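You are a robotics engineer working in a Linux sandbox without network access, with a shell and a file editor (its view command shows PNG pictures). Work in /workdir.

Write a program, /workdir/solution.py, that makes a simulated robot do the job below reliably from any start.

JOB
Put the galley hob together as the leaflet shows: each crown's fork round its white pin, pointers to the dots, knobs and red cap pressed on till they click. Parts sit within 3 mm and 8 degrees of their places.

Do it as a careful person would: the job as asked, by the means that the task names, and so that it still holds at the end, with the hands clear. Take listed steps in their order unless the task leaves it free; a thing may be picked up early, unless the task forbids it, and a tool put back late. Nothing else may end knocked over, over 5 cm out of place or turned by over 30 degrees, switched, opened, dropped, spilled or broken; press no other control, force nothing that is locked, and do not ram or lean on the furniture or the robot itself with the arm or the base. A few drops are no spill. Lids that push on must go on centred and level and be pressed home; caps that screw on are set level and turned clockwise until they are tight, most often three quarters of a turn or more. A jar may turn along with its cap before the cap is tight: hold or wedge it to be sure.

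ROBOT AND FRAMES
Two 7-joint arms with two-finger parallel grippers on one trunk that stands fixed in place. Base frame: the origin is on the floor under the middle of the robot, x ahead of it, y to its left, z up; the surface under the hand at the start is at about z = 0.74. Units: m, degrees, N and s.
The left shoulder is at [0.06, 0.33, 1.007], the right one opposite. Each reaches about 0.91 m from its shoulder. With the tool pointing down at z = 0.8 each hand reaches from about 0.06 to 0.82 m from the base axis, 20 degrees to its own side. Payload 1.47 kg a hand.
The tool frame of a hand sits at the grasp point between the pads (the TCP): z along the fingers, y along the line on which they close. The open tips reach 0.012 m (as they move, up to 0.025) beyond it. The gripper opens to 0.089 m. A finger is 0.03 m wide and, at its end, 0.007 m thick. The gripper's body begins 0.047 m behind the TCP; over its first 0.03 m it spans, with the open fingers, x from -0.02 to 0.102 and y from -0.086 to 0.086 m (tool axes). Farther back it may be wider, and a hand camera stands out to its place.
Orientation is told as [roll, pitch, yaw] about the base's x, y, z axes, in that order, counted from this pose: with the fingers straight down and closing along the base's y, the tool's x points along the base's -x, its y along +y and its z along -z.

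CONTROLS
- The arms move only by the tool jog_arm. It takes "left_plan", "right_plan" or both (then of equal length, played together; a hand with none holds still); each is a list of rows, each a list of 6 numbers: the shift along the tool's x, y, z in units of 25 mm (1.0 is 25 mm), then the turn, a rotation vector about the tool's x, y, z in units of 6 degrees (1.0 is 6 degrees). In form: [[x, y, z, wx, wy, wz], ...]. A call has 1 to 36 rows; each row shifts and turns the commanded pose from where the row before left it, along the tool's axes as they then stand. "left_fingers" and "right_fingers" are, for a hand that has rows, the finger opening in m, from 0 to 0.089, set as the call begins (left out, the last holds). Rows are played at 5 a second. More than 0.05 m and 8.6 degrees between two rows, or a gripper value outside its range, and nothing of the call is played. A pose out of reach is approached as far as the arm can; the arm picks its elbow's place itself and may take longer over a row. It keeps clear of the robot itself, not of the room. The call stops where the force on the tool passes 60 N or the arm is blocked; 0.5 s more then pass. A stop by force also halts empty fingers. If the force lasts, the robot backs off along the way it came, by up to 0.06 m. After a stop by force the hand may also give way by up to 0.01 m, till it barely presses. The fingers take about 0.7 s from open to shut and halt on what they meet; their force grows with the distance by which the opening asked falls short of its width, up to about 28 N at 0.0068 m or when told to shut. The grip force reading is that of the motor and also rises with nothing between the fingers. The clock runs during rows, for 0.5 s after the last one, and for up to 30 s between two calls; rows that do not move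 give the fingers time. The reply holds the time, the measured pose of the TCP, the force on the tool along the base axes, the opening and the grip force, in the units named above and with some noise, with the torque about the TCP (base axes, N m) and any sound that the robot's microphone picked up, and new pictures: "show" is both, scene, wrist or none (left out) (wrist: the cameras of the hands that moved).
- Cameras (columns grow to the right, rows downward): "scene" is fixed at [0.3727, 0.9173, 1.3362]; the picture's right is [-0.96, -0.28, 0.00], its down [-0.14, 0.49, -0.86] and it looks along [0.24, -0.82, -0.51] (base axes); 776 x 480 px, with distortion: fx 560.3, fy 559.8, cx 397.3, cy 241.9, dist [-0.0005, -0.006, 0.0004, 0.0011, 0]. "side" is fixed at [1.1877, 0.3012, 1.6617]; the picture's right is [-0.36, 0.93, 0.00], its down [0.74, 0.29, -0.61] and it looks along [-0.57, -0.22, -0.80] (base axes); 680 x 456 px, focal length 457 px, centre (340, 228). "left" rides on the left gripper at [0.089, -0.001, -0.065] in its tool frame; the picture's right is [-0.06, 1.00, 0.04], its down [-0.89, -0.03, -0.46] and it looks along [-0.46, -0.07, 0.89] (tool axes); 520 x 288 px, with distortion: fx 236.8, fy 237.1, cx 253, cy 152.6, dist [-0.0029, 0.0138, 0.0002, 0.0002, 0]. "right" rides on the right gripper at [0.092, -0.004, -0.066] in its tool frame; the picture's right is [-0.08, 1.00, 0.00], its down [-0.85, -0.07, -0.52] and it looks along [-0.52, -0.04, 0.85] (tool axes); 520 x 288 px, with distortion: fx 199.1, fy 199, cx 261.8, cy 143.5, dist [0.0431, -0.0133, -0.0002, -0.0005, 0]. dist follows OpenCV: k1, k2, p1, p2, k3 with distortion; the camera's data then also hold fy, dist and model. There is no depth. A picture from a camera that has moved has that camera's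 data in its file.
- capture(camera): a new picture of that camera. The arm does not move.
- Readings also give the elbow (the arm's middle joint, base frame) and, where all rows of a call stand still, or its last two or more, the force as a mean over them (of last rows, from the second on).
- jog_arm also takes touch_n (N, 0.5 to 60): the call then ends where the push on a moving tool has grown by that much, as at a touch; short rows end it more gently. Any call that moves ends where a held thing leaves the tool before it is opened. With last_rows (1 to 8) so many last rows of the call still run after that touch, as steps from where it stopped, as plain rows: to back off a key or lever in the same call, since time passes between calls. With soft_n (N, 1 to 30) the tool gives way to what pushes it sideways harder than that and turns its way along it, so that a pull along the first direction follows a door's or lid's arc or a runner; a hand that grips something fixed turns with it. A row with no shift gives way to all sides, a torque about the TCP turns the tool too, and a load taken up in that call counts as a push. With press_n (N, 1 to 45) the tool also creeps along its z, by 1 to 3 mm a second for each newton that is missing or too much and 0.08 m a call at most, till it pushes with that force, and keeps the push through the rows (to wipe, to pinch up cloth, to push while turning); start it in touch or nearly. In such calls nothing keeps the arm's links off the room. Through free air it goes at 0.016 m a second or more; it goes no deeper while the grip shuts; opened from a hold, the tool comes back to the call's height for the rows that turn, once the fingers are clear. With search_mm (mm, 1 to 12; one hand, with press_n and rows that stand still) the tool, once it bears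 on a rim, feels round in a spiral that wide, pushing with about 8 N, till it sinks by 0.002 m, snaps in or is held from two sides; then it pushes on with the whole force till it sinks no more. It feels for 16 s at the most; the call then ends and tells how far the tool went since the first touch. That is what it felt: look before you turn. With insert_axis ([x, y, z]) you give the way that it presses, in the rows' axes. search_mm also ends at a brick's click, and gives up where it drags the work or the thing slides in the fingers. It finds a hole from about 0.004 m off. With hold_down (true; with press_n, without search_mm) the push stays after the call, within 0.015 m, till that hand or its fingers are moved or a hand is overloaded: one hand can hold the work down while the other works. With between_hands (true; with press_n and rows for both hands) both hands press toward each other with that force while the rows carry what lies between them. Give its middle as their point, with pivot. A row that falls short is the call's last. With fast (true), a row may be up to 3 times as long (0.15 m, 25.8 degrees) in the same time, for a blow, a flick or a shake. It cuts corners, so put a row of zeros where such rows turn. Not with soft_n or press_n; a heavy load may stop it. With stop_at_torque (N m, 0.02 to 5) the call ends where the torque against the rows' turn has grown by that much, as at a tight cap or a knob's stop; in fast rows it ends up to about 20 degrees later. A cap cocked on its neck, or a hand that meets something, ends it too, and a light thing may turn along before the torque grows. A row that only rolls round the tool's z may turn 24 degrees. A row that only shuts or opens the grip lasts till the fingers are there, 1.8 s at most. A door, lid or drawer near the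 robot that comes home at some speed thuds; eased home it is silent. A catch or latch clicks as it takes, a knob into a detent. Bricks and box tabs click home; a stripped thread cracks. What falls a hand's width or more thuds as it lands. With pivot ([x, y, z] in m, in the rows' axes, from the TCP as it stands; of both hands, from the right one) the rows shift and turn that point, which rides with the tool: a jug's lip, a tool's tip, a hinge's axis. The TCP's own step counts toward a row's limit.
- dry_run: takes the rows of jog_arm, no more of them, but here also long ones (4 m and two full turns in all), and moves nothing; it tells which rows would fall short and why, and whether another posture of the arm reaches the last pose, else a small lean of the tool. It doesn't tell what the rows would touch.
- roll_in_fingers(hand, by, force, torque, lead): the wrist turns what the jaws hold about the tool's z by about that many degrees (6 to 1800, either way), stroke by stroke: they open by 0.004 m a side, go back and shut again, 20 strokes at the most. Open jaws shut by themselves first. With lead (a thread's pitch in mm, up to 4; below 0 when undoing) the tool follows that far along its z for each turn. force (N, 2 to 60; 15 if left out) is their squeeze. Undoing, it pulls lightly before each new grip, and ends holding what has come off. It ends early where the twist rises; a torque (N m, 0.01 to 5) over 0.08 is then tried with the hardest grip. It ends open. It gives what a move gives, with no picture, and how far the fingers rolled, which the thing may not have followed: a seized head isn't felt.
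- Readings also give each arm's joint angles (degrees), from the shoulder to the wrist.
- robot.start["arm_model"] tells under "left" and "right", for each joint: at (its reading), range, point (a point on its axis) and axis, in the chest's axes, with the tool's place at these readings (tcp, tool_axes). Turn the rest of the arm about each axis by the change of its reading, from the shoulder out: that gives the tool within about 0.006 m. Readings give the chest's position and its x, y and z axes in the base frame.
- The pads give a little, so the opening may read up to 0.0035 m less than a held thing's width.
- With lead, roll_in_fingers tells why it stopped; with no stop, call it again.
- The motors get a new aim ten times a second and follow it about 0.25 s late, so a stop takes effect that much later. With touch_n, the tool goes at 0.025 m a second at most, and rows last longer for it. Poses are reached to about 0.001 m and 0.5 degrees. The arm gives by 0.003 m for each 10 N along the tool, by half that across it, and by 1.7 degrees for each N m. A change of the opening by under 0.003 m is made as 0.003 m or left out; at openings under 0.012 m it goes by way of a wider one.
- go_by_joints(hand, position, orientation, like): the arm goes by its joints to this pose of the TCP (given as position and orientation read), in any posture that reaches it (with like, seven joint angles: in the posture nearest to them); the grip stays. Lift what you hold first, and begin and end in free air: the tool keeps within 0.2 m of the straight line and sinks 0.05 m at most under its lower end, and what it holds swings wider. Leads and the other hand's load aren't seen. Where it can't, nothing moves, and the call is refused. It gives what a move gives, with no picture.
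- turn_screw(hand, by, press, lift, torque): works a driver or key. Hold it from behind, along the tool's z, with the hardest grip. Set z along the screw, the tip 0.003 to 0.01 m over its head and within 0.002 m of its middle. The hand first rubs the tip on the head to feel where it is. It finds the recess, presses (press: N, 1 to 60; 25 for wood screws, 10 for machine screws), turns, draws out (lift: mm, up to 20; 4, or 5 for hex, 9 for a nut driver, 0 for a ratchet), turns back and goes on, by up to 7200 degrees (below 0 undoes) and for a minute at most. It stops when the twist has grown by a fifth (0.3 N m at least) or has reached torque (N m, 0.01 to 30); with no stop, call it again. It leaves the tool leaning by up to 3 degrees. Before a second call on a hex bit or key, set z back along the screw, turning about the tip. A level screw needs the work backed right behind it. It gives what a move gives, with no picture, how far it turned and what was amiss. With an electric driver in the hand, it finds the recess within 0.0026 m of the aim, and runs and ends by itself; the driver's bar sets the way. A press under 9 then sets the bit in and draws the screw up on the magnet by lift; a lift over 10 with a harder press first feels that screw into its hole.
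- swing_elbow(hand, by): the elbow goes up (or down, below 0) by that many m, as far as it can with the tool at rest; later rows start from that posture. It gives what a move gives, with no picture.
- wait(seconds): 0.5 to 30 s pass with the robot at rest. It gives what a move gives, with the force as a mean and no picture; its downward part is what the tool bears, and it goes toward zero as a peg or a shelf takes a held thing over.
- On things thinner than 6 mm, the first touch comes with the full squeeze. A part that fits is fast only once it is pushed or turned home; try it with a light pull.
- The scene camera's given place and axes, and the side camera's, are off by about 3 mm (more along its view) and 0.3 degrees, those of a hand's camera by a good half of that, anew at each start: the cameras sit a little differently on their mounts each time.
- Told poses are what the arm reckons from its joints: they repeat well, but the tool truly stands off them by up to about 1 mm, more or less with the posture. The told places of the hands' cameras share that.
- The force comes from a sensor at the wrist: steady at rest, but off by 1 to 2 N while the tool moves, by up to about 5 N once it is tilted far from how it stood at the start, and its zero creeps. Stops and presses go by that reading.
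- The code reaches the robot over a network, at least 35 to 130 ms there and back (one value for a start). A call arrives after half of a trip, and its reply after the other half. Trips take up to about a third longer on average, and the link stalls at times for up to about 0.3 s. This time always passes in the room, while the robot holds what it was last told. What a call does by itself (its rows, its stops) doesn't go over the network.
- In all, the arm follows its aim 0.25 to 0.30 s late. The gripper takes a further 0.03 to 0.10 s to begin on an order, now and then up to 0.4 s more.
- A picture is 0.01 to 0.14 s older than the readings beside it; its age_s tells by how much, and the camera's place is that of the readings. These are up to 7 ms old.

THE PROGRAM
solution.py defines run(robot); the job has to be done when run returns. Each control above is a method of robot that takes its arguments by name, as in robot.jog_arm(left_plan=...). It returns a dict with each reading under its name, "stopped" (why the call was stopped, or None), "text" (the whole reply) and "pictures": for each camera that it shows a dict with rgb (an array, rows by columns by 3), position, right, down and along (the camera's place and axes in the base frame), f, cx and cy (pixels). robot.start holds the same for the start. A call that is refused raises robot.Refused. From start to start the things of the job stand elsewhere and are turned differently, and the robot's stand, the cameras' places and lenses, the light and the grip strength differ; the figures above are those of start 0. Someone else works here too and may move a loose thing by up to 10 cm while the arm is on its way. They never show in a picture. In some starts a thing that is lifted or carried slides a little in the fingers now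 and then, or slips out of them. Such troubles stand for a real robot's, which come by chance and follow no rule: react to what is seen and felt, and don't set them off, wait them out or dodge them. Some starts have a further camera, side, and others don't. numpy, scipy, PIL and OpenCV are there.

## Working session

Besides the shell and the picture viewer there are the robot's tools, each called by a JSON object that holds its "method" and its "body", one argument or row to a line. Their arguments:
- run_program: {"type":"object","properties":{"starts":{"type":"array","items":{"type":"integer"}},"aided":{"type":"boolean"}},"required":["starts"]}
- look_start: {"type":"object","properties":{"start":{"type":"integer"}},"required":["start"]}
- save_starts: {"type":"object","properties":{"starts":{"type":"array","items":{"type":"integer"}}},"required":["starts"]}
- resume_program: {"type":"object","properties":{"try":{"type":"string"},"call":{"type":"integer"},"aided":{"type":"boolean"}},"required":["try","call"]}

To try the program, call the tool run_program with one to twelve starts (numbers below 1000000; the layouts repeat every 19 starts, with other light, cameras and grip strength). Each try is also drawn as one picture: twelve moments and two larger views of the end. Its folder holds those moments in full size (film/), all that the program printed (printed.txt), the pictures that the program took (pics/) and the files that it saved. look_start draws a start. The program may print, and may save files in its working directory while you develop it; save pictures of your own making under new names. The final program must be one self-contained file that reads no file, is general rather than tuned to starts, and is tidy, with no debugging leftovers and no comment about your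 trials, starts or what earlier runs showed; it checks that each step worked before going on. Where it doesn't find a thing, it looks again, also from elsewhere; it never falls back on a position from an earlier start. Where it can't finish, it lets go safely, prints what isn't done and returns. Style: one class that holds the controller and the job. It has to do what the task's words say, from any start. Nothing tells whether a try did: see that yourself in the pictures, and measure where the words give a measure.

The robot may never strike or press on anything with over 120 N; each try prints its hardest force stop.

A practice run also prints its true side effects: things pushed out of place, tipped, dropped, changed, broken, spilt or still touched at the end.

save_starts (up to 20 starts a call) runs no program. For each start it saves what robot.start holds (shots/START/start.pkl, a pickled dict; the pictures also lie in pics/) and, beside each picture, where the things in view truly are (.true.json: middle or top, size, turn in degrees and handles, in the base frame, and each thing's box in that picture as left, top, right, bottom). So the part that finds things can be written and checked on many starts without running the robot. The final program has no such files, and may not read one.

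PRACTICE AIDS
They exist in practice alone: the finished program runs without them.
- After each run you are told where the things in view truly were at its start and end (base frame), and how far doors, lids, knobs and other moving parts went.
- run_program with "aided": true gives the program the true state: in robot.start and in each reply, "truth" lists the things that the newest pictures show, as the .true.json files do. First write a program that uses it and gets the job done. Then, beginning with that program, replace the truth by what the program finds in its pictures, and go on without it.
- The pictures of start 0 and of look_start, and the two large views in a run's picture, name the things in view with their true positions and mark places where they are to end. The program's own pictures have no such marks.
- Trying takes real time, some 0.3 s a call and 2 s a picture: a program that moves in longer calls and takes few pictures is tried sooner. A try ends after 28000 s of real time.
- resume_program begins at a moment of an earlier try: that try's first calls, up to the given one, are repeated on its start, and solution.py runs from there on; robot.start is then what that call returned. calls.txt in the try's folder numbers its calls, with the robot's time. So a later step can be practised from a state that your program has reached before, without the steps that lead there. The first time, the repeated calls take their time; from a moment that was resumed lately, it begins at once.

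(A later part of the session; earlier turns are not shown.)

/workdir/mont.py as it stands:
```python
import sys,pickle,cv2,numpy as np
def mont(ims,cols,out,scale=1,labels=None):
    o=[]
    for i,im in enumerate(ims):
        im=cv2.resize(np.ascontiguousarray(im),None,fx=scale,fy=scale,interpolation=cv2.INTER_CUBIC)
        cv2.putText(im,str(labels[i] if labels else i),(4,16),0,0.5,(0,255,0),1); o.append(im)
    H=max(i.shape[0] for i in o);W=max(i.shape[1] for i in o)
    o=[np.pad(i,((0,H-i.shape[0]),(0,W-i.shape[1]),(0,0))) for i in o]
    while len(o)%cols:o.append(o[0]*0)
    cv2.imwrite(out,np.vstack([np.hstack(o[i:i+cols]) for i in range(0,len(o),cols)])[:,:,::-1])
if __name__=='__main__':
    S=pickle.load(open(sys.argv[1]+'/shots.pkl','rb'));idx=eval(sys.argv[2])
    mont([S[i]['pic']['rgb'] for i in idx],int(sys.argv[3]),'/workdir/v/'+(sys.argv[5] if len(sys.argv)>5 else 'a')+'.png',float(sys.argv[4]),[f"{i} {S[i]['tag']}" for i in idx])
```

```bash
cd /workdir && cat src/a_geom.py src/b_model.py src/c_fit.py
```

```text
"""Puts a two-burner galley hob together with two arms.

The hand cameras survey the table and are calibrated on the hob itself. Every part is found by
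fitting its 3-D outline to the edges in several pictures, is measured again in the fingers, is
seated by touch and is then checked by sight, in the leaflet's order.

Poses are 4 x 4 matrices in the base frame. Lengths are in metres and angles in degrees; the
drawings of the parts are in millimetres at the kit's nominal size.
"""

from collections import namedtuple
from contextlib import suppress
from functools import lru_cache
from itertools import combinations, compress, product
from types import SimpleNamespace

import cv2
import numpy as np
from scipy.spatial.transform import Rotation

MM = 0.001
UP = np.array([0.0, 0.0, 1.0])


# --------------------------------------------------------------------------------- geometry

def rot(vector):
    """Rotation matrix of a rotation vector."""
    return cv2.Rodrigues(np.radians(np.asarray(vector, float)))[0]


def rotvec(matrix):
    return Rotation.from_matrix(matrix[:3, :3]).as_rotvec(degrees=True)


def pose(position=(0, 0, 0), axes=None):
    result = np.eye(4)
    result[:3, 3] = position
    if axes is not None:
        result[:3, :3] = axes
    return result


def inverse(frame):
    return pose(-frame[:3, :3].T @ frame[:3, 3], frame[:3, :3].T)


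def apply(frame, points):
    return np.asarray(points) @ frame[:3, :3].T + frame[:3, 3]


def shifted(frame, by):
    return pose(frame[:3, 3] + by, frame[:3, :3])


def nudged(frame, change):
    """The frame shifted by change[:3] (mm) and turned about its origin by change[3:6]."""
    return pose(frame[:3, 3] + change[:3] * MM, rot(change[3:6]) @ frame[:3, :3])


def length(vector):
    return float(np.linalg.norm(vector))


def unit(vector):
    return vector / max(length(vector), 1e-12)


def level(angle):
    """Horizontal unit vector with this bearing."""
    return np.array([np.cos(np.radians(angle)), np.sin(np.radians(angle)), 0.0])


def bearing(vector):
    return float(np.degrees(np.arctan2(vector[1], vector[0])))


def wrap(angle, period=360):
    return (angle + period / 2) % period - period / 2


def swing(start, end):
    """Shortest rotation vector that takes one unit vector to another."""
    axis = np.cross(start, end)
    angle = np.degrees(np.arctan2(length(axis), start @ end))
    return unit(axis if length(axis) > 1e-9 else np.cross(start, [0.6, 0.8, 0])) * angle


def tilt(frame):
    return float(np.degrees(np.arccos(np.clip(frame[2, 2], -1, 1))))


def apart(first, second):
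    return length(first[:3, 3] - second[:3, 3])


# --------------------------------------------------------------------------------- drawings

# A convex piece of a drawing. Its look says how it stands out from what surrounds it.
Solid = namedtuple("Solid", "points low high round look")

# A kind of part. Its frame has the origin under its middle, z up and x along the fork or the
# pointer. It looks the same after a turn by `symmetry` (0: any turn), the jaws meet it at the
# opening `width`, and it engages with its seat over the last `travel` of the way down. `hold` is
# the point that the pads take (distance from the axis, height), how far in from the fingertips it
# should lie, and how far below it they may reach.
Kind = namedtuple("Kind", "name family look solids radius height symmetry width travel hold")

HOB_DEPTH, HOB_WIDTH, HOB_HEIGHT = 275, 400, 42.5
BURNER_X, BURNER_Y, SPINDLE_X, DOT_X, FOOT = 32.6, 98, -100.4, -74.8, 72
GROMMETS = [(BURNER_X + x, side + y) for side in (BURNER_Y, -BURNER_Y)
            for x, y in product((FOOT, -FOOT), repeat=2)]
BOARD_THICKNESS = 6


def make_solid(points, is_round, look):
    return Solid(points, points.min(0), points.max(0), is_round, look)


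def lathe(profile, look=None, x=0, y=0):
    """A turned piece with an upright axis, from its (radius, height) profile."""
    angles = np.linspace(0, 2 * np.pi, 48 if profile[0][0] > 15 else 24, endpoint=False)
    rings = [np.c_[x + radius * np.cos(angles), y + radius * np.sin(angles), 0 * angles + z]
             for radius, z in profile]
    return make_solid(np.vstack(rings) * MM, True, look)


def block(xs, ys, zs, look=None):
    return make_solid(np.array(list(product(xs, ys, zs))) * MM, False, look)


def transformed(solids, matrix):
    return [make_solid(solid.points @ matrix.T, solid.round, solid.look) for solid in solids]


def draw_hob(scale):
    solids = [block((-HOB_DEPTH / 2, HOB_DEPTH / 2), (-HOB_WIDTH / 2, HOB_WIDTH / 2), (-3, 0)),
              block((-125, 125), (-186, 186), (-HOB_HEIGHT, -1))]
    solids += [lathe([(7.9, 0), (7.9, 6), (6.9, 7)], "dark", x, y) for x, y in GROMMETS]
    for y, radius, bore in ((BURNER_Y, 26.2, 14.4), (-BURNER_Y, 18.9, 11.1)):
        solids += [lathe([(radius, 0), (radius, 10.9)], None, BURNER_X, y),
                   lathe([(radius, 10.9)], "light", BURNER_X, y),
                   lathe([(bore, 10.9)], "dark", BURNER_X, y),
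                   lathe([(2.5, 0), (2.5, 24.5)], None, BURNER_X - radius - 9.5, y),
                   lathe([(2.85, 0.1)], "dark", DOT_X, y)]
    for y in (BURNER_Y, 0, -BURNER_Y):
        solids += [lathe([(2.8, 3), (2.8, 11.2)], "brass", SPINDLE_X, y),
                   lathe([(8, 3)], "light", SPINDLE_X, y)]
    return transformed(solids, np.eye(3) * scale)


def draw_kinds(scale):
    def kind(name, family, look, solids, radius, height, symmetry, width, travel, hold):
        size = scale * MM
        return Kind(name, family, look, transformed(solids, np.eye(3) * scale), radius * size,
                    height * size, symmetry, width * size, travel * size, np.array(hold) * size)

    def crown(name, radius, spigot, hole):
        solids = [lathe([(radius, 11), (radius, 22.3), (radius - 0.7, 23)], "brass"),
                  lathe([(spigot, 0), (spigot, 11)], "brass"), lathe([(hole, 23)], "any")]
        solids += [block((radius - 1, radius + 11), (3.7 * side, 6.7 * side), (11.5, 15.2),
                         "brass") for side in (1, -1)]
        return kind(name, "crown", "brass", solids, radius, 23, 360, 2 * radius, 12,
                    (0, 17, 7, 11))

    def cap(name, radius):
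        solids = [lathe([(radius, 5.7), (radius, 13.2), (0.7 * radius, 14.3), (1, 15.2)], "glossy"),
                  lathe([(10.5, 0), (10.5, 5.7)], "glossy")]
        return kind(name, "cap", "dark", solids, radius, 15.2, 0, 2 * radius, 6,
                    (0, 10, 3.8, 4))

    quarter = [block((68.4, 75.8), (-75.8, 75.8), (22.9, 30.7), "dark"),
               block((24.3, 75.4), (-2.85, 2.85), (39.7, 46.7), "dark"),
               block((67, 75.4), (-2.85, 2.85), (30.7, 46.7), "dark"),
               lathe([(3, 0), (3, 22.9)], "dark", FOOT, FOOT)]
    support = [solid for turn in range(4) for solid in transformed(quarter, rot(UP * 90 * turn))]
    ridge = [block((-15.9, 15.9), (-5.7, 5.7), (8.5, 21.5)), block((-15, 15), (-4, 4), (23.7,))]
    knob = [lathe([(17.7, 0), (17, 8.5)], "dark"),
            make_solid(np.vstack([piece.points for piece in ridge]), False, "dark"),
            block((1.9, 15), (-1.55, 1.55), (24.2,), "light")]
    button = [lathe([(9.25, 0), (9.25, 15), (8.25, 16)], "red"), lathe([(3.2, -0.01)], "dark")]
    kinds = [crown("large crown", 27.9, 13, 12.6), crown("small crown", 20.95, 9.7, 11.4),
             cap("large cap", 28.8), cap("small cap", 21.6),
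             kind("pan support", "support", "dark", support, 76, 48, 90, 6, 7, (44, 43.5, 6.5, 10)),
             kind("knob", "knob", "dark", knob, 17.7, 24, 360, 12, 8.2, (0, 17, 7, 7.5)),
             kind("red cap", "button", "red", button, 9.25, 16, 0, 18.8, 8, (0, 10, 5, 7))]
    return {entry.name: entry for entry in kinds}


def tip_reach(opening):
    """How far the fingertips reach beyond the TCP: they swing on 55 mm links."""
    return np.sqrt(0.055 ** 2 - ((opening - 0.02) / 2) ** 2) - 0.03


def draw_fingers(opening):
    tip, half = tip_reach(opening) / MM, opening / 2 / MM
    pieces = [(15, 0, 7, -20, 0), (15, 0, 13, -62, -17), (17, 2, 26, -80, -46),
              (18, -half, 44, -100, -66)]
    return [block((-x, x), (side * (half + inner), side * (half + outer)),
                  (tip + back, tip + front))
            for side in (1, -1) for x, inner, outer, back, front in pieces]


def middle(kind, frame):
    return apply(frame, UP * kind.height * 0.6)


# ------------------------------------------------------------------- outlines in pictures

def project(view, points):
    """Pixels of points that are given in the camera's frame."""
    depth = np.maximum(points[..., 2], 0.01)
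    x = np.clip(points[..., 0] / depth, -4, 4)
    y = np.clip(points[..., 1] / depth, -4, 4)
    k1, k2, p1, p2, k3 = view.distortion
    r2 = np.minimum(x * x + y * y, 2.6)
    gain = 1 + r2 * (k1 + r2 * (k2 + r2 * k3))
    u = x * gain + 2 * p1 * x * y + p2 * (r2 + 2 * x * x)
    v = y * gain + 2 * p2 * x * y + p1 * (r2 + 2 * y * y)
    return np.stack([u, v], -1) * view.focal + view.centre


def pixels(view, points):
    """Pixels of points that are given in the base frame."""
    return project(view, apply(inverse(view.camera), points))


def sample(image, where):
    where = where.astype(np.float32)
    return cv2.remap(image, where[..., 0], where[..., 1], cv2.INTER_LINEAR)


def is_free(mask, where):
    column, row = np.round(where).astype(int).T
    inside = (column >= 0) & (column < mask.shape[1]) & (row >= 0) & (row < mask.shape[0])
    return inside & (mask[row * inside, column * inside] > 0)


def blot(mask, view, solids, frame, margin=3):
    """Clears the mask where these solids show in the view."""
    to_camera = inverse(view.camera) @ frame
    for solid in solids:
        points = apply(to_camera, solid.points)
        if points[:, 2].max() > 0.02:
            hull = cv2.convexHull(np.round(project(view, points)).astype(np.int32))
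            cv2.fillConvexPoly(mask, hull, 0)
            cv2.polylines(mask, [hull], True, 0, 2 * margin + 1)


def shade(colours, look):
    """How much each colour resembles a look, on a logarithmic scale."""
    red, green, blue = (colours[..., channel] + 12 for channel in range(3))
    if look == "brass":
        return np.log((red + green) / (2 * blue))
    if look == "red":
        return np.log(red / green)
    brightness = np.log(red + green + blue)
    return brightness if look == "light" else -brightness


def outline(view, solids, to_camera, spacing):
    """Points on the visible outline of a drawing: per look, (3-D points, pixels, normals)."""
    hulls = []
    for solid in solids:
        if solid.look is None:
            continue
        points = apply(to_camera, solid.points)
        flat = solid.high[2] - solid.low[2] < 1e-6
        facing = to_camera[:3, 2] @ unit(points.mean(0)) * (-1 if solid.low[2] >= 0 else 1)
        if points[:, 2].min() < 0.03 or (flat and facing < 0.3):
            continue
        where = project(view, points)
        if (where.max(0) < 0).any() or (where.min(0) > view.free.shape[::-1]).any():
            continue
        order = cv2.convexHull(where.astype(np.float32), returnPoints=False)[:, 0]
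        order = np.append(order, order[0])
        sides = np.diff(where[order], axis=0)
        lengths = np.hypot(*sides.T) + 1e-9
        normals = sides[:, ::-1] * [1, -1] / lengths[:, None]
        hulls.append((solid, flat, solid.points[order], where[order], lengths, normals))
    found = {}
    for solid, flat, corners, where, lengths, normals in hulls:
        run = np.append(0, np.cumsum(lengths))
        count = max(8, int(run[-1] / spacing))
        at = (np.arange(count) + 0.5) * run[-1] / count
        side = np.searchsorted(run, at) - 1
        share = ((at - run[side]) / lengths[side])[:, None]
        points = corners[side] + share * (corners[side + 1] - corners[side])
        spots = project(view, apply(to_camera, points))
        keep = is_free(view.free, spots)
        for other, other_flat, _, rim, _, outward in hulls:
            clear = (rim.min(0) > where.max(0)).any() or (rim.max(0) < where.min(0)).any()
            if not (other is solid or flat or other_flat or clear):
                keep &= (spots @ outward.T - (rim[:-1] * outward).sum(1)).max(1) > 1.0
        found.setdefault(solid.look, []).append(np.c_[points, spots, normals[side]][keep])
    joined = {look: np.vstack(rows) for look, rows in found.items()}
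    return {look: (rows[:, :3], rows[:, 3:5], rows[:, 5:]) for look, rows in joined.items()
            if len(rows)}


def find_edges(view, look, spots, normals, reach):
    """Offsets (pixels along the normals) and strengths (0 to 1) of the nearest fitting edges."""
    half = int(2 * reach) + 1
    steps = np.arange(-half - 4, half + 5) * 0.5
    profile = sample(view.image, spots[:, None] + steps[:, None] * normals[:, None])
    slope = np.linalg.norm(profile[:, 5:-3] - profile[:, 3:-5], axis=2)
    likeness = shade(profile, look)
    contrast = likeness[:, :-8] - likeness[:, 8:]
    expected, opposite = {"any": (0.6, 0.6), "glossy": (1, 0.5)}.get(look, (1, 0))
    contrast = np.maximum(contrast * expected, -contrast * opposite)
    before, peak, after = slope[:, :-2], slope[:, 1:-1], slope[:, 2:]
    sharp = peak / (profile[:, 5:-5].mean(2) + 12)
    strength = (peak >= before) * (peak > after) * np.minimum(contrast[:, 1:-1], 2.5 * sharp)
    steps = steps[5:-5]
    best = np.argmax(np.tanh(strength / 0.6) * np.exp(-(steps / reach) ** 2), axis=1)
    pick = np.arange(len(best)), best
    bend = np.minimum(before[pick] - 2 * peak[pick] + after[pick], -1e-6)
    fraction = np.clip(0.5 * (before[pick] - after[pick]) / bend, -0.5, 0.5)
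    strength = strength[pick] ** 2
    return steps[best] + 0.5 * fraction, strength / (strength + 0.12 ** 2)


def fit(views, solids, placing, spread, reaches, start=None, spacing=2.0):
    """Adjusts parameters until a drawing's outline lies on the edges in the views.

    placing(view, parameters) gives the drawing's frame in the camera's, and spread says how far
    each parameter is expected to lie from zero.
    """
    spread = np.asarray(spread, float)
    values = np.zeros(len(spread)) if start is None else np.array(start, float)
    for reach in reaches:
        slopes, offsets, weights = [], [], []
        for view in views:
            to_camera = placing(view, values)
            found = outline(view, solids, to_camera, spacing)
            if not found:
                continue
            varied = np.array([placing(view, values + step) for step in np.eye(len(values)) / 50])
            for look, (points, spots, normals) in found.items():
                offset, strength = find_edges(view, look, spots, normals, reach)
                moved = points @ varied[:, :3, :3].transpose(0, 2, 1) + varied[:, None, :3, 3]
                slopes.append(((project(view, moved) - spots) * normals).sum(2).T * 50)
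                offsets.append(offset)
                weights.append(strength)
        if not slopes:
            break
        slopes, offsets, weights = np.vstack(slopes), np.hstack(offsets), np.hstack(weights)
        change = np.zeros(len(values))
        for width in np.maximum(reach * np.array([0.7, 0.4, 0.25]), 0.45):
            weight = weights / (1 + ((offsets - slopes @ change) / width) ** 2) / (2 * width) ** 2
            change = np.linalg.solve((slopes.T * weight) @ slopes + np.diag(spread ** -2),
                                     slopes.T @ (weight * offsets) - values / spread ** 2)
        values = values + change
    return values


def agreement(views, solids, frame, tolerance=1.0):
    """Share of a drawing's visible outline that lies on edges, and the number of points seen."""
    marks = []
    for view in views:
        for look, (_, spots, normals) in outline(view, solids, inverse(view.camera) @ frame,
                                                 1.5).items():
            offset, strength = find_edges(view, look, spots, normals, 2 * tolerance)
            marks.extend(strength * np.exp(-0.5 * (offset / tolerance) ** 2))
    return (float(np.mean(marks)) if marks else 0.0), len(marks)


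def fit_pose(views, solids, frame, spread, reaches):
    change = fit(views, solids, lambda view, by: inverse(view.camera) @ nudged(frame, by),
                 spread, reaches)
    return nudged(frame, change)
```

```bash
cd /workdir && cat src/d_find.py src/e_arm.py; cat dev/lib.py; ls runs
```

```text
# --------------------------------------------------------------------------- finding things

CLEAR_MATCH, FAIR_MATCH = 0.65, 0.48
CELL = 0.002
MAP_X, MAP_Y = np.arange(0.30, 1.0, CELL), np.arange(-0.85, 0.95, CELL)


def overhead(views, height):
    """The views blended into one picture of a level plane, and where that is covered."""
    plane = np.stack(np.meshgrid(MAP_X, MAP_Y, [height], indexing="ij"), -1)[:, :, 0]
    total, weights = 0, 0
    for view in views:
        where = pixels(view, plane)
        rays = plane - view.camera[:3, 3]
        steepness = rays[..., 2] ** 2 / (rays ** 2).sum(-1)
        feather = np.minimum(cv2.distanceTransform(view.free, cv2.DIST_L2, 3) / 30, 1) ** 2
        weight = (sample(feather, where) * steepness ** 8).astype(np.float32)
        total = total + sample(view.image, where) * weight[..., None]
        weights = weights + weight
    return total / np.maximum(weights, 1e-9)[..., None], weights > 1e-6


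def peaks(response, count, floor, gap):
    """Map cells of the highest local maxima."""
    size = int(gap / CELL) * 2 + 1
    highest = cv2.dilate(response, np.ones((size, size), np.uint8))
    cells = np.argwhere((response >= highest) & (response > floor))
    return cells[np.argsort(-response[tuple(cells.T)])[:count]]


def disc_response(picture, covered, look, radius):
    """How much each cell is the middle of a disc of this look and radius."""
    likeness = cv2.GaussianBlur(shade(picture, look), (0, 0), 0.7)
    valid = cv2.erode(covered.astype(np.uint8), np.ones((5, 5), np.uint8))
    contrasts = []
    for angle in range(0, 360, 20):
        inner, outer = (tuple(np.round(level(angle)[:2] * r / CELL).astype(int))
                        for r in (radius * 0.9 - 0.003, radius * 1.05 + 0.004))
        step = np.roll(likeness, inner, (0, 1)) - np.roll(likeness, outer, (0, 1))
        contrasts.append(np.tanh(step / 0.3) * np.roll(valid, outer, (0, 1)))
    return (np.sort(contrasts, axis=0)[:14].mean(0) * valid).astype(np.float32)


def hob_guesses(view, height):
    """Poses and sizes at which the hob's rubber feet match dark spots in a view."""
    picture, covered = overhead([view], height)
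    cells = peaks(disc_response(picture, covered, "dark", 0.009), 20, 0.35, 0.012)
    spots = MAP_X[cells[:, 0]] + 1j * MAP_Y[cells[:, 1]]
    pattern = np.array([complex(*grommet) for grommet in GROMMETS]) * MM
    guesses = []
    for (p, q), (a, b) in product(combinations(spots, 2), product(pattern, repeat=2)):
        gain = (q - p) / (b - a) if abs(b - a) > 0.14 else 0
        if 0.8 < abs(gain) < 1.2 and gain.real > 0:
            origin = p - gain * a
            misses = np.abs((origin + gain * pattern)[:, None] - spots).min(1)
            frame = pose([origin.real, origin.imag, height - 0.004],
                         rot(UP * np.angle(gain, deg=True)))
            guesses.append((np.exp(-(misses / 0.005) ** 2).sum(), frame, abs(gain), view))
    return sorted(guesses, key=lambda guess: -guess[0])[:1]


def find_hob(views, height):
    """The hob's pose and size from overhead views, or None."""
    guesses = [guess for view in views for guess in hob_guesses(view, height) if guess[0] > 3.5]
    best, best_score = None, 0.5
    for _, frame, scale, view in sorted(guesses, key=lambda guess: -guess[0])[:3]:
        near = nearest_views(views, frame[:3, 3], 5)
        eye = view.camera[:3, 3]
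        depths = [pose(eye + (frame[:3, 3] - eye) * gain, frame[:3, :3] * scale * gain)
                  for gain in np.arange(0.88, 1.121, 0.015)]
        solids = draw_hob(1)
        start = max(depths, key=lambda sized: agreement(near, solids, sized, 2.0)[0])

        def sized(by):
            return nudged(start, by) @ pose(axes=np.eye(3) * (1 + by[6] / 100))

        found = sized(fit(near, solids, lambda view, by: inverse(view.camera) @ sized(by),
                          [5, 5, 5, 0.1, 0.1, 2, 2], [5, 4, 3, 3]))
        score = agreement(near, solids, found, 2.0)[0]
        if score > best_score:
            scale = length(found[:3, 0])
            best, best_score = (pose(found[:3, 3], found[:3, :3] / scale), scale), score
    return best


def nearest_views(views, point, count):
    showing = [view for view in views if is_free(view.free, pixels(view, point[None]))[0]]
    return sorted(showing, key=lambda view: length(view.camera[:3, 3] - point))[:count]


def part_guesses(kind, picture, covered, floor):
    """Upright poses at which an overhead picture suggests a part standing at this height."""
    if kind.family == "support":
        darkness = shade(picture, "dark")
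        bars = np.tanh(cv2.morphologyEx(darkness, cv2.MORPH_TOPHAT, np.ones((11, 11))) / 0.3)
        half, turns = int(1.5 * kind.radius / CELL), range(0, 90, 3)
        responses = []
        for turn in turns:
            stencil = np.zeros((2 * half + 1,) * 2, np.float32)
            for solid in transformed(kind.solids, rot(UP * turn)):
                corners = np.round(solid.points[:, 1::-1] / CELL + half).astype(np.int32)
                cv2.fillConvexPoly(stencil, cv2.convexHull(corners), 1)
            halo = cv2.dilate(stencil, np.ones((15, 15))) - cv2.dilate(stencil, np.ones((7, 7)))
            responses.append(cv2.filter2D(bars * covered, -1,
                                          stencil / stencil.sum() - halo / halo.sum()))
        response, turn = np.max(responses, 0), np.array(turns)[np.argmax(responses, 0)]
    else:
        response = disc_response(picture, covered, kind.look, kind.radius)
        turn = np.zeros(response.shape)
    return [pose([MAP_X[i], MAP_Y[j], floor], rot(UP * turn[i, j]))
            for i, j in peaks(response, 6, 0.22, max(kind.radius, 0.02))]


def match_part(views, kind, guess, thorough=False):
    """The pose near a guess that fits the views best, and its score.

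    A thorough match also tries the part on its side and upside down. A part counts as level
    unless another attitude fits clearly better.
    """
    centre = pose(UP * kind.height * 0.6)
    solids = [solid._replace(points=solid.points - centre[:3, 3]) for solid in kind.solids]
    body = solids[:3] if kind.family == "crown" else solids

    def spun(frame, angle):
        return frame @ pose(axes=rot(UP * angle))

    def score(frame):
        return likelihood(views, kind, frame @ inverse(centre))

    def merit(frame):
        return score(frame) - 0.07 * (tilt(frame) > 4) - 0.07 * (tilt(frame) > 100)

    def settle(angle, directions, play):
        spread, upright = [6, 6, 6, play, play, 15], rot(UP * bearing(guess[:3, 0]))
        starts = [spun(pose(middle(kind, guess), rot(level(direction) * angle) @ upright), spin)
                  for direction in np.arange(directions) * 360 / directions
                  for spin in (range(0, 360, 40) if kind.family == "knob" else [0])]
        starts += [guess @ centre] * (play > 1 and not angle)
        rough = [fit_pose(views, body, start, spread, [7, 5, 3]) for start in starts]
        results = []
        for frame in sorted(rough, key=score)[-2:]:
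            frame = fit_pose(views, body, frame, spread, [4, 3, 2])
            if kind.family == "crown":
                frame = spun(frame, fork_direction(views, kind, frame @ inverse(centre)))
            results.append(fit_pose(views, solids, frame, spread, [2, 1.5, 1.5]))
        return max(results, key=score)

    if kind.family == "support":
        best = settle(0, 1, 3)
    else:
        best, tipped = settle(0, 1, 0.01), settle(0, 1, 15)
        if tilt(tipped) > 4 or score(tipped) > score(best) + 0.05:
            best = max(best, tipped, key=merit)
        for angle, directions in [(35, 6), (90, 8), (135, 6), (180, 1)] * thorough:
            if score(best) < CLEAR_MATCH or kind.family == "button":
                best = max(best, settle(angle, directions, 15), key=merit)
    if not kind.symmetry:
        best = pose(best[:3, 3], rot(swing(UP, best[:3, 2])) @ rot(UP * bearing(best[:3, 2])))
    return best @ inverse(centre), score(best)


def fork_direction(views, kind, frame):
    """Angle about a crown's axis at which two brass prongs stand out from its rim."""
    angles = np.arange(0, 360, 2)
    prong = (kind.solids[-1].low + kind.solids[-1].high) / 2
    probes = np.array([[prong[0] + out, prong[1] * side, prong[2]]
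                       for side in (1, -1, 0, 2.1, -2.1) for out in (0, 0.002, 0.004)])
    points = apply(frame, np.array([probes @ rot(UP * angle).T for angle in angles]))
    total = np.zeros(len(angles))
    for view in views:
        where = pixels(view, points)
        brass = shade(sample(view.image, where), "brass").reshape(len(angles), 5, 3).mean(2)
        total += (brass[:, :2].min(1) - brass[:, 2:].mean(1)) * is_free(view.free, where[:, 7])
    return angles[np.argmax(total)]


def bore_evidence(views, kind, frame):
    """From -1 to 1: whether the red cap shows its bore underneath, and none on top."""
    ring = np.array([level(angle) for angle in range(0, 360, 45)]) * kind.radius
    votes = []
    for view, (height, sign) in product(views, ((0, 1), (kind.height, -1))):
        face = apply(frame, UP * height)
        facing = sign * frame[:3, 2] @ unit(face - view.camera[:3, 3])
        where = pixels(view, apply(frame, np.array([ring * 0.15, ring * 0.65]) + UP * height))
        if facing > 0.3 and is_free(view.free, where[0]).all():
            inner, outer = shade(sample(view.image, where), "dark").mean(1)
            votes.append(sign * np.clip((inner - outer - 0.07) / 0.07, -1, 1))
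    return float(np.mean(votes)) if votes else 0.0


def likelihood(views, kind, frame):
    """From 0 to about 1: how well a part at this pose explains the views."""
    score, count = agreement(views, kind.solids, frame, 0.8)
    if kind.family == "knob":
        pointer, seen = agreement(views, kind.solids[-1:], frame, 0.8)
        score = 0.65 * score + 0.35 * (pointer if seen else 0.6 * score)
    if kind.family == "button":
        score += 0.1 * (bore_evidence(views, kind, frame) - 1)
    return score * min(1.0, count / 30)


# ----------------------------------------------------------------------- reach and clearance

SIDE = {"left": 1, "right": -1}
SHOULDER = {hand: np.array([0.06, 0.33 * side, 1.007]) for hand, side in SIDE.items()}
UPPER_ARM, FOREARM, WRIST_OFFSET, HAND_LENGTH = 0.2977, 0.3512, 0.076, 0.247
FINGERS_DOWN = np.diag([-1.0, 1.0, -1.0])
WIDE_OPEN = 0.089
PAD_HALF_WIDTH = 0.015
LEAN_RANGE = -24, 62


def tool_axes(heading, lean=0):
    """Fingers down with the camera toward the heading, then swung toward it by the lean."""
    return rot(UP * heading) @ rot([0, -lean, 0]) @ np.diag([1.0, -1.0, -1.0])


def split(tool):
    """A tool's attitude as the rotation vector away from upright, and its heading."""
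    slant = swing(-UP, tool[:3, 2])
    return slant, bearing(rot(-slant) @ tool[:3, 0])


def posture(hand, tool):
    """Joint angles of the elbow-up posture for a tool pose, and the shoulder-to-wrist span."""
    x, y, z = tool[:3, :3].T
    spin = np.radians(np.arange(-180.0, 180.0, 2))
    link = np.outer(np.cos(spin), x) + np.outer(np.sin(spin), y)
    wrist = tool[:3, 3] - HAND_LENGTH * z - WRIST_OFFSET * link - SHOULDER[hand]
    span = np.linalg.norm(wrist, axis=1)
    chord = np.clip(span, 0.06, UPPER_ARM + FOREARM - 1e-6)

    def corner(first, second, opposite):
        return np.arccos((first ** 2 + second ** 2 - opposite ** 2) / (2 * first * second))

    rise, azimuth = np.arcsin(wrist[:, 2] / span), np.arctan2(wrist[:, 1], wrist[:, 0])
    slope = rise - corner(chord, FOREARM, UPPER_ARM) - np.radians(12.75)
    forearm = np.c_[np.cos(slope) * np.cos(azimuth), np.cos(slope) * np.sin(azimuth),
                    np.sin(slope)]
    hinge, across = np.cross(link, z), np.c_[-np.sin(azimuth), np.cos(azimuth), 0 * azimuth]
    miss = (forearm * hinge).sum(1)
    bend = np.arctan2((forearm * link).sum(1), forearm @ z)
    roll = np.arctan2((np.cross(across, hinge) * forearm).sum(1), (across * hinge).sum(1))
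    i = np.argmin(np.abs(roll) + 7 * (bend < 0) + 20 * (miss * np.roll(miss, -1) > 0))
    side = SIDE[hand]
    angles = np.degrees([-side * azimuth[i], -rise[i] - corner(chord[i], UPPER_ARM, FOREARM), 0,
                         -corner(UPPER_ARM, FOREARM, chord[i]), -side * roll[i], bend[i],
                         side * spin[i]])
    return angles + [0, 79.84, 0, 202.9, 0, 0, 0], span[i]


def strain(hand, tool):
    """Zero for an easy posture, more toward the arm's limits and infinite beyond them."""
    angles, span = posture(hand, tool)
    shares = np.array([(span - 0.590) / 0.035, (angles[3] - 135) / 17, (30 - angles[5]) / 14,
                       (abs(angles[4]) - 45) / 30, (abs(angles[6]) - 100) / 58]).clip(0)
    return np.inf if shares.max() > 1.2 else float((shares ** 2 + 30 * (shares - 1).clip(0)).sum())


def skin(solids, spacing):
    """Points spread over a drawing's surface."""
    points = []
    for solid in solids:
        if solid.round:
            points.append(solid.points[::2])
            continue
        counts = np.ceil((solid.high - solid.low) / spacing).astype(int) + 1
        grid = np.array(list(product(*map(np.linspace, solid.low, solid.high, counts))))
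        points.append(grid[((grid == solid.low) | (grid == solid.high)).any(1)])
    return np.vstack(points)


@lru_cache(maxsize=None)
def hand_points(opening):
    """Points on the fingers and, with a margin, on the gripper's body, wrist and camera."""
    fingers = draw_fingers(opening)
    body = [lathe([(min(45, 12 - z / 4), z) for z in range(-250, -79, 17)]),
            block((68, 122), (-26, 26), (-104, -48))]
    return np.vstack([skin(fingers[::4], 0.005), skin(fingers, 0.011), skin(body, 0.011)])


def clearance(points, obstacles, enough=0.02):
    """The least distance from points to drawings, which are given as (solids, frame)."""
    least = enough
    for solids, frame in obstacles:
        local = apply(inverse(frame), points)
        lows = np.array([solid.low for solid in solids])
        highs = np.array([solid.high for solid in solids])
        local = local[((local > lows.min(0) - least) & (local < highs.max(0) + least)).all(1)]
        if not len(local):
            continue
        near = ((local.max(0) > lows - least) & (local.min(0) < highs + least)).all(1)
        for solid in compress(solids, near):
            gaps = np.maximum(solid.low - local, local - solid.high)
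            if solid.round:
                centre, size = (solid.high + solid.low) / 2, solid.high - solid.low
                gaps[:, 0], gaps[:, 1] = np.hypot(*(local - centre)[:, :2].T) - size[0] / 2, -1
            outside = np.linalg.norm(np.maximum(gaps, 0), axis=1)
            least = min(least, (outside + np.minimum(gaps.max(1), 0)).min())
    return least


def grip_width(kind, turn):
    """The opening at which the jaws meet a part, or None if they cannot take it so turned."""
    off = abs(wrap(turn, 90 if kind.family == "support" else 180))
    if kind.family == "crown" and off == 90:
        return kind.radius + kind.solids[-1].high[0]
    return kind.width if off <= {"crown": 45, "knob": 0, "support": 0}.get(kind.family, 90) else None


def grasp(kind, turn, lean, width):
    """The tool's pose in a part's frame.

    Leaning pads take a round part near their lower corner, so that this corner stays clear of
    whatever is under the part.
    """
    out, height, depth, drop = kind.hold
    sine, cosine = abs(np.sin(np.radians(lean))), np.cos(np.radians(lean))
    inset = PAD_HALF_WIDTH
    if kind.width > kind.radius and lean:
        inset = np.clip((drop - depth * cosine) / sine, 0.0045, PAD_HALF_WIDTH)
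    if abs(lean) < 60:
        depth = min(depth, (drop - inset * sine) / cosine)
    on_pad = [np.sign(lean) * (inset - PAD_HALF_WIDTH), 0, tip_reach(width) - depth]
    axes = tool_axes(turn, lean)
    point = np.array([(width - kind.width) / 2, 0, height]) - level(turn) * out
    return pose(point - axes @ on_pad, axes)


def lowest(kind, frame):
    return min(apply(frame, solid.points)[:, 2].min() for solid in kind.solids)


def touchdown(kind, turn, lean):
    """A part's pose as it meets a surface: tilted, if the hand cannot lean far enough."""
    excess = lean - np.clip(lean, *LEAN_RANGE)
    frame = pose(axes=rot(level(turn + 90) * excess))
    return shifted(frame, -UP * lowest(kind, frame)) if excess else frame
import sys,pickle,time,glob;sys.path.insert(0,'/workdir')
from mont import mont
for f in sorted(glob.glob('/workdir/src/*.py')):exec(compile(open(f).read(),f,'exec'))
np.set_printoptions(precision=2,suppress=True,linewidth=170)
def mkview(s):
    p=s['pic'];v=SimpleNamespace(hand=s['cam'],tag=s['tag'],rgb=p['rgb'],image=cv2.GaussianBlur(p['rgb'].astype('f4'),(0,0),0.7),focal=np.array([p['f'],p['fy']]),centre=np.array([p['cx'],p['cy']]),distortion=np.array(p['dist']),truth=s.get('truth'))
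    v.told=pose(p['position'],Rotation.from_matrix(np.array([p['right'],p['down'],p['along']]).T).as_matrix());v.camera=v.told
    v.tool=v.told@np.linalg.inv(s['mount']);v.width=s['width'];v.mount=s['mount']
    v.free=np.zeros(p['rgb'].shape[:2],'u1');v.free[4:-4,4:-4]=1
    blot(v.free,v,draw_fingers(v.width),v.tool,6)
    return v
STARTS=(0,1,2,3,5,6,9,12,33,17)
def load(st): return [mkview(s) for s in pickle.load(open(f'/workdir/runs/006_start{st}/shots.pkl','rb'))]
def draw(v,solids,T,size=None,z=2,at=None,im=None):
    if im is None:
        im=cv2.resize(v.rgb,None,fx=z,fy=z,interpolation=cv2.INTER_CUBIC)
        m=cv2.resize(v.free,None,fx=z,fy=z,interpolation=cv2.INTER_NEAREST);im[cv2.morphologyEx(m,cv2.MORPH_GRADIENT,np.ones((2,2)))>0]=(255,0,255)
    for look,(P,u,n) in outline(v,solids,inverse(v.camera)@T,2).items():
        for q in u:
            y,x=int((q[1]+.5)*z),int((q[0]+.5)*z);k=int(z>=3);im[y-k:y+1,x-k:x+1]=(0,255,0) if look!='brass' else (0,90,255)
    if size:
        c=(pixels(v,T[:3,3] if at is None else at)+.5)*z;im=cv2.getRectSubPix(im,(size*z+1,size*z+1),tuple(np.round(c)))
    return im
NAMES={'large burner crown':('large crown',-90,(5.6,0,11.5)),'small burner crown':('small crown',-90,(5.5,0,11.5)),'large burner cap':('large cap',0,(0,0,7.6)),'small burner cap':('small cap',0,(0,0,7.6)),'control knob':('knob',90,(0,0,12)),'igniter cap':('red cap',0,(0,0,8)),'pan support':('pan support',0,(0,0,24))}
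def log(*a,**k):pass
def views(run):
    V=[]
    for d in pickle.load(open(f'/workdir/runs/{run}/views.pkl','rb')):
        v=SimpleNamespace(**d);v.rgb=cv2.imdecode(np.frombuffer(v.png,'u1'),1);v.image=cv2.GaussianBlur(v.rgb.astype('f4'),(0,0),0.7)
        v.free=np.zeros(v.rgb.shape[:2],'u1');v.free[4:-4,4:-4]=1;blot(v.free,v,draw_fingers(v.width),v.tool,5);v.png=None;V.append(v)
    return V
def kindof(v,label): return [k for n,k in draw_kinds(v.scale).items() if n in label][0]
def unslim(d):
    v=SimpleNamespace(**d);v.rgb=cv2.imdecode(np.frombuffer(v.png,'u1'),1);v.image=cv2.GaussianBlur(v.rgb.astype('f4'),(0,0),0.7)
    v.free=np.zeros(v.rgb.shape[:2],'u1');v.free[4:-4,4:-4]=1;blot(v.free,v,draw_fingers(v.width),v.tool,4);return v
002_start0
003_start0
005_start0
005_start33
006_start0
006_start1
006_start12
006_start17
006_start2
006_start3
006_start33
006_start5
006_start6
006_start9
007_start0
007_start1
008_start0
008_start2
008_start3
008_start33
008_start5
```

View /workdir/start0/pics/000_scene.png

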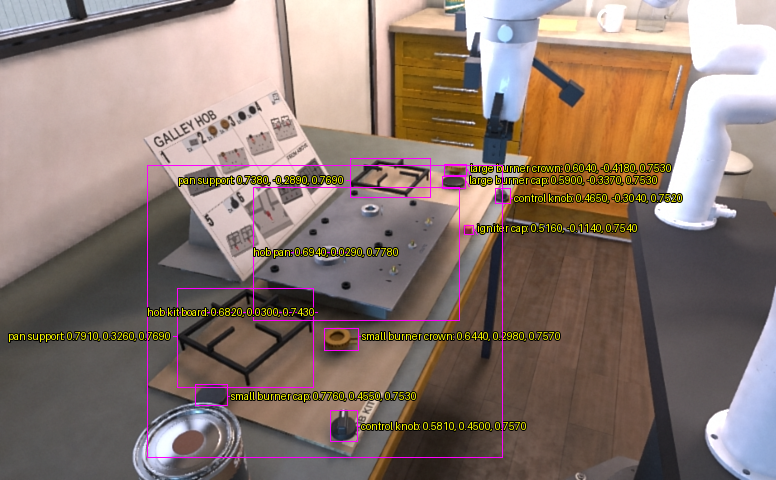

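```bash
cd /workdir && ls runs/008_start0 runs/008_start0/film | head -40; grep -n "" runs/008_start0/calls.txt | sed -n '165,182p' | cut -c1-220; grep -n "left knob" runs/008_start0/log.txt | head; 
```

```text
runs/008_start0:
calls.txt
film
film.png
log.txt
pics
printed.txt
solution.py
views.pkl

runs/008_start0/film:
00_0s.png
01_40s.png
02_83s.png
03_125s.png
04_186s.png
05_264s.png
06_371s.png
07_520s.png
08_725s.png
09_854s.png
10_1002s.png
11_1127s.png
165:165 478.2 s jog_arm
166:166 480.6 s jog_arm
167:167 483.2 s jog_arm
168:168 484.4 s jog_arm
169:169 485.8 s jog_arm
170:170 487.1 s jog_arm
171:171 491.5 s jog_arm
172:172 492.9 s jog_arm
173:173 495.7 s jog_arm
174:174 497.9 s jog_arm
175:175 500.1 s jog_arm
176:176 502.4 s jog_arm
177:177 504.3 s jog_arm
178:178 505.5 s jog_arm
179:179 508.7 s jog_arm
180:180 512.4 s jog_arm
181:181 516.0 s jog_arm
182:182 520.0 s jog_arm
56:spotted left knob <0.5814 0.4503 0.7452 b-72.5 t0.0> 0.81 est-true [0.44 0.33 -0.14] yaw 0.5 tilt 0/0
346:  plan left knob left 0 0 True <-0.0976 0.0953 0.0029 b0.0 t0.0> 0.30 0.30
354:  measured left knob left <0.5813 0.4503 0.7453 b-73.8 t0.0> 0.87 est-true [0.34 0.29 0.01] yaw -0.8 tilt 0/0
355:  plan left knob left 0 0 True <-0.0976 0.0953 0.0029 b0.0 t0.0> 0.00 0.00
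388:  measured left knob left <0.6086 0.1319 0.7893 b-4.2 t0.0> 0.81 est-true [-0.40 -0.10 -0.05] yaw 1.8 tilt 0/0
389:  SEATED? left knob [0.06 -0.04 -0.69] 0.12 1.18
407:  measured left knob left <0.6146 0.1301 0.7899 b-5.2 t0.0> 0.82 est-true [-0.37 0.06 0.54] yaw 0.8 tilt 0/0
408:  SEATED? left knob [10.5 -2.32 -0.29] 0.13 0.09
409:  plan left knob left 0 0 True <-0.0976 0.0953 0.0029 b0.0 t0.0> 0.00 0.00
446:  measured left knob left <0.6085 0.1289 0.7899 b-4.3 t0.0> 0.82 est-true [0.51 -0.11 0.61] yaw 0.7 tilt 0/0
```

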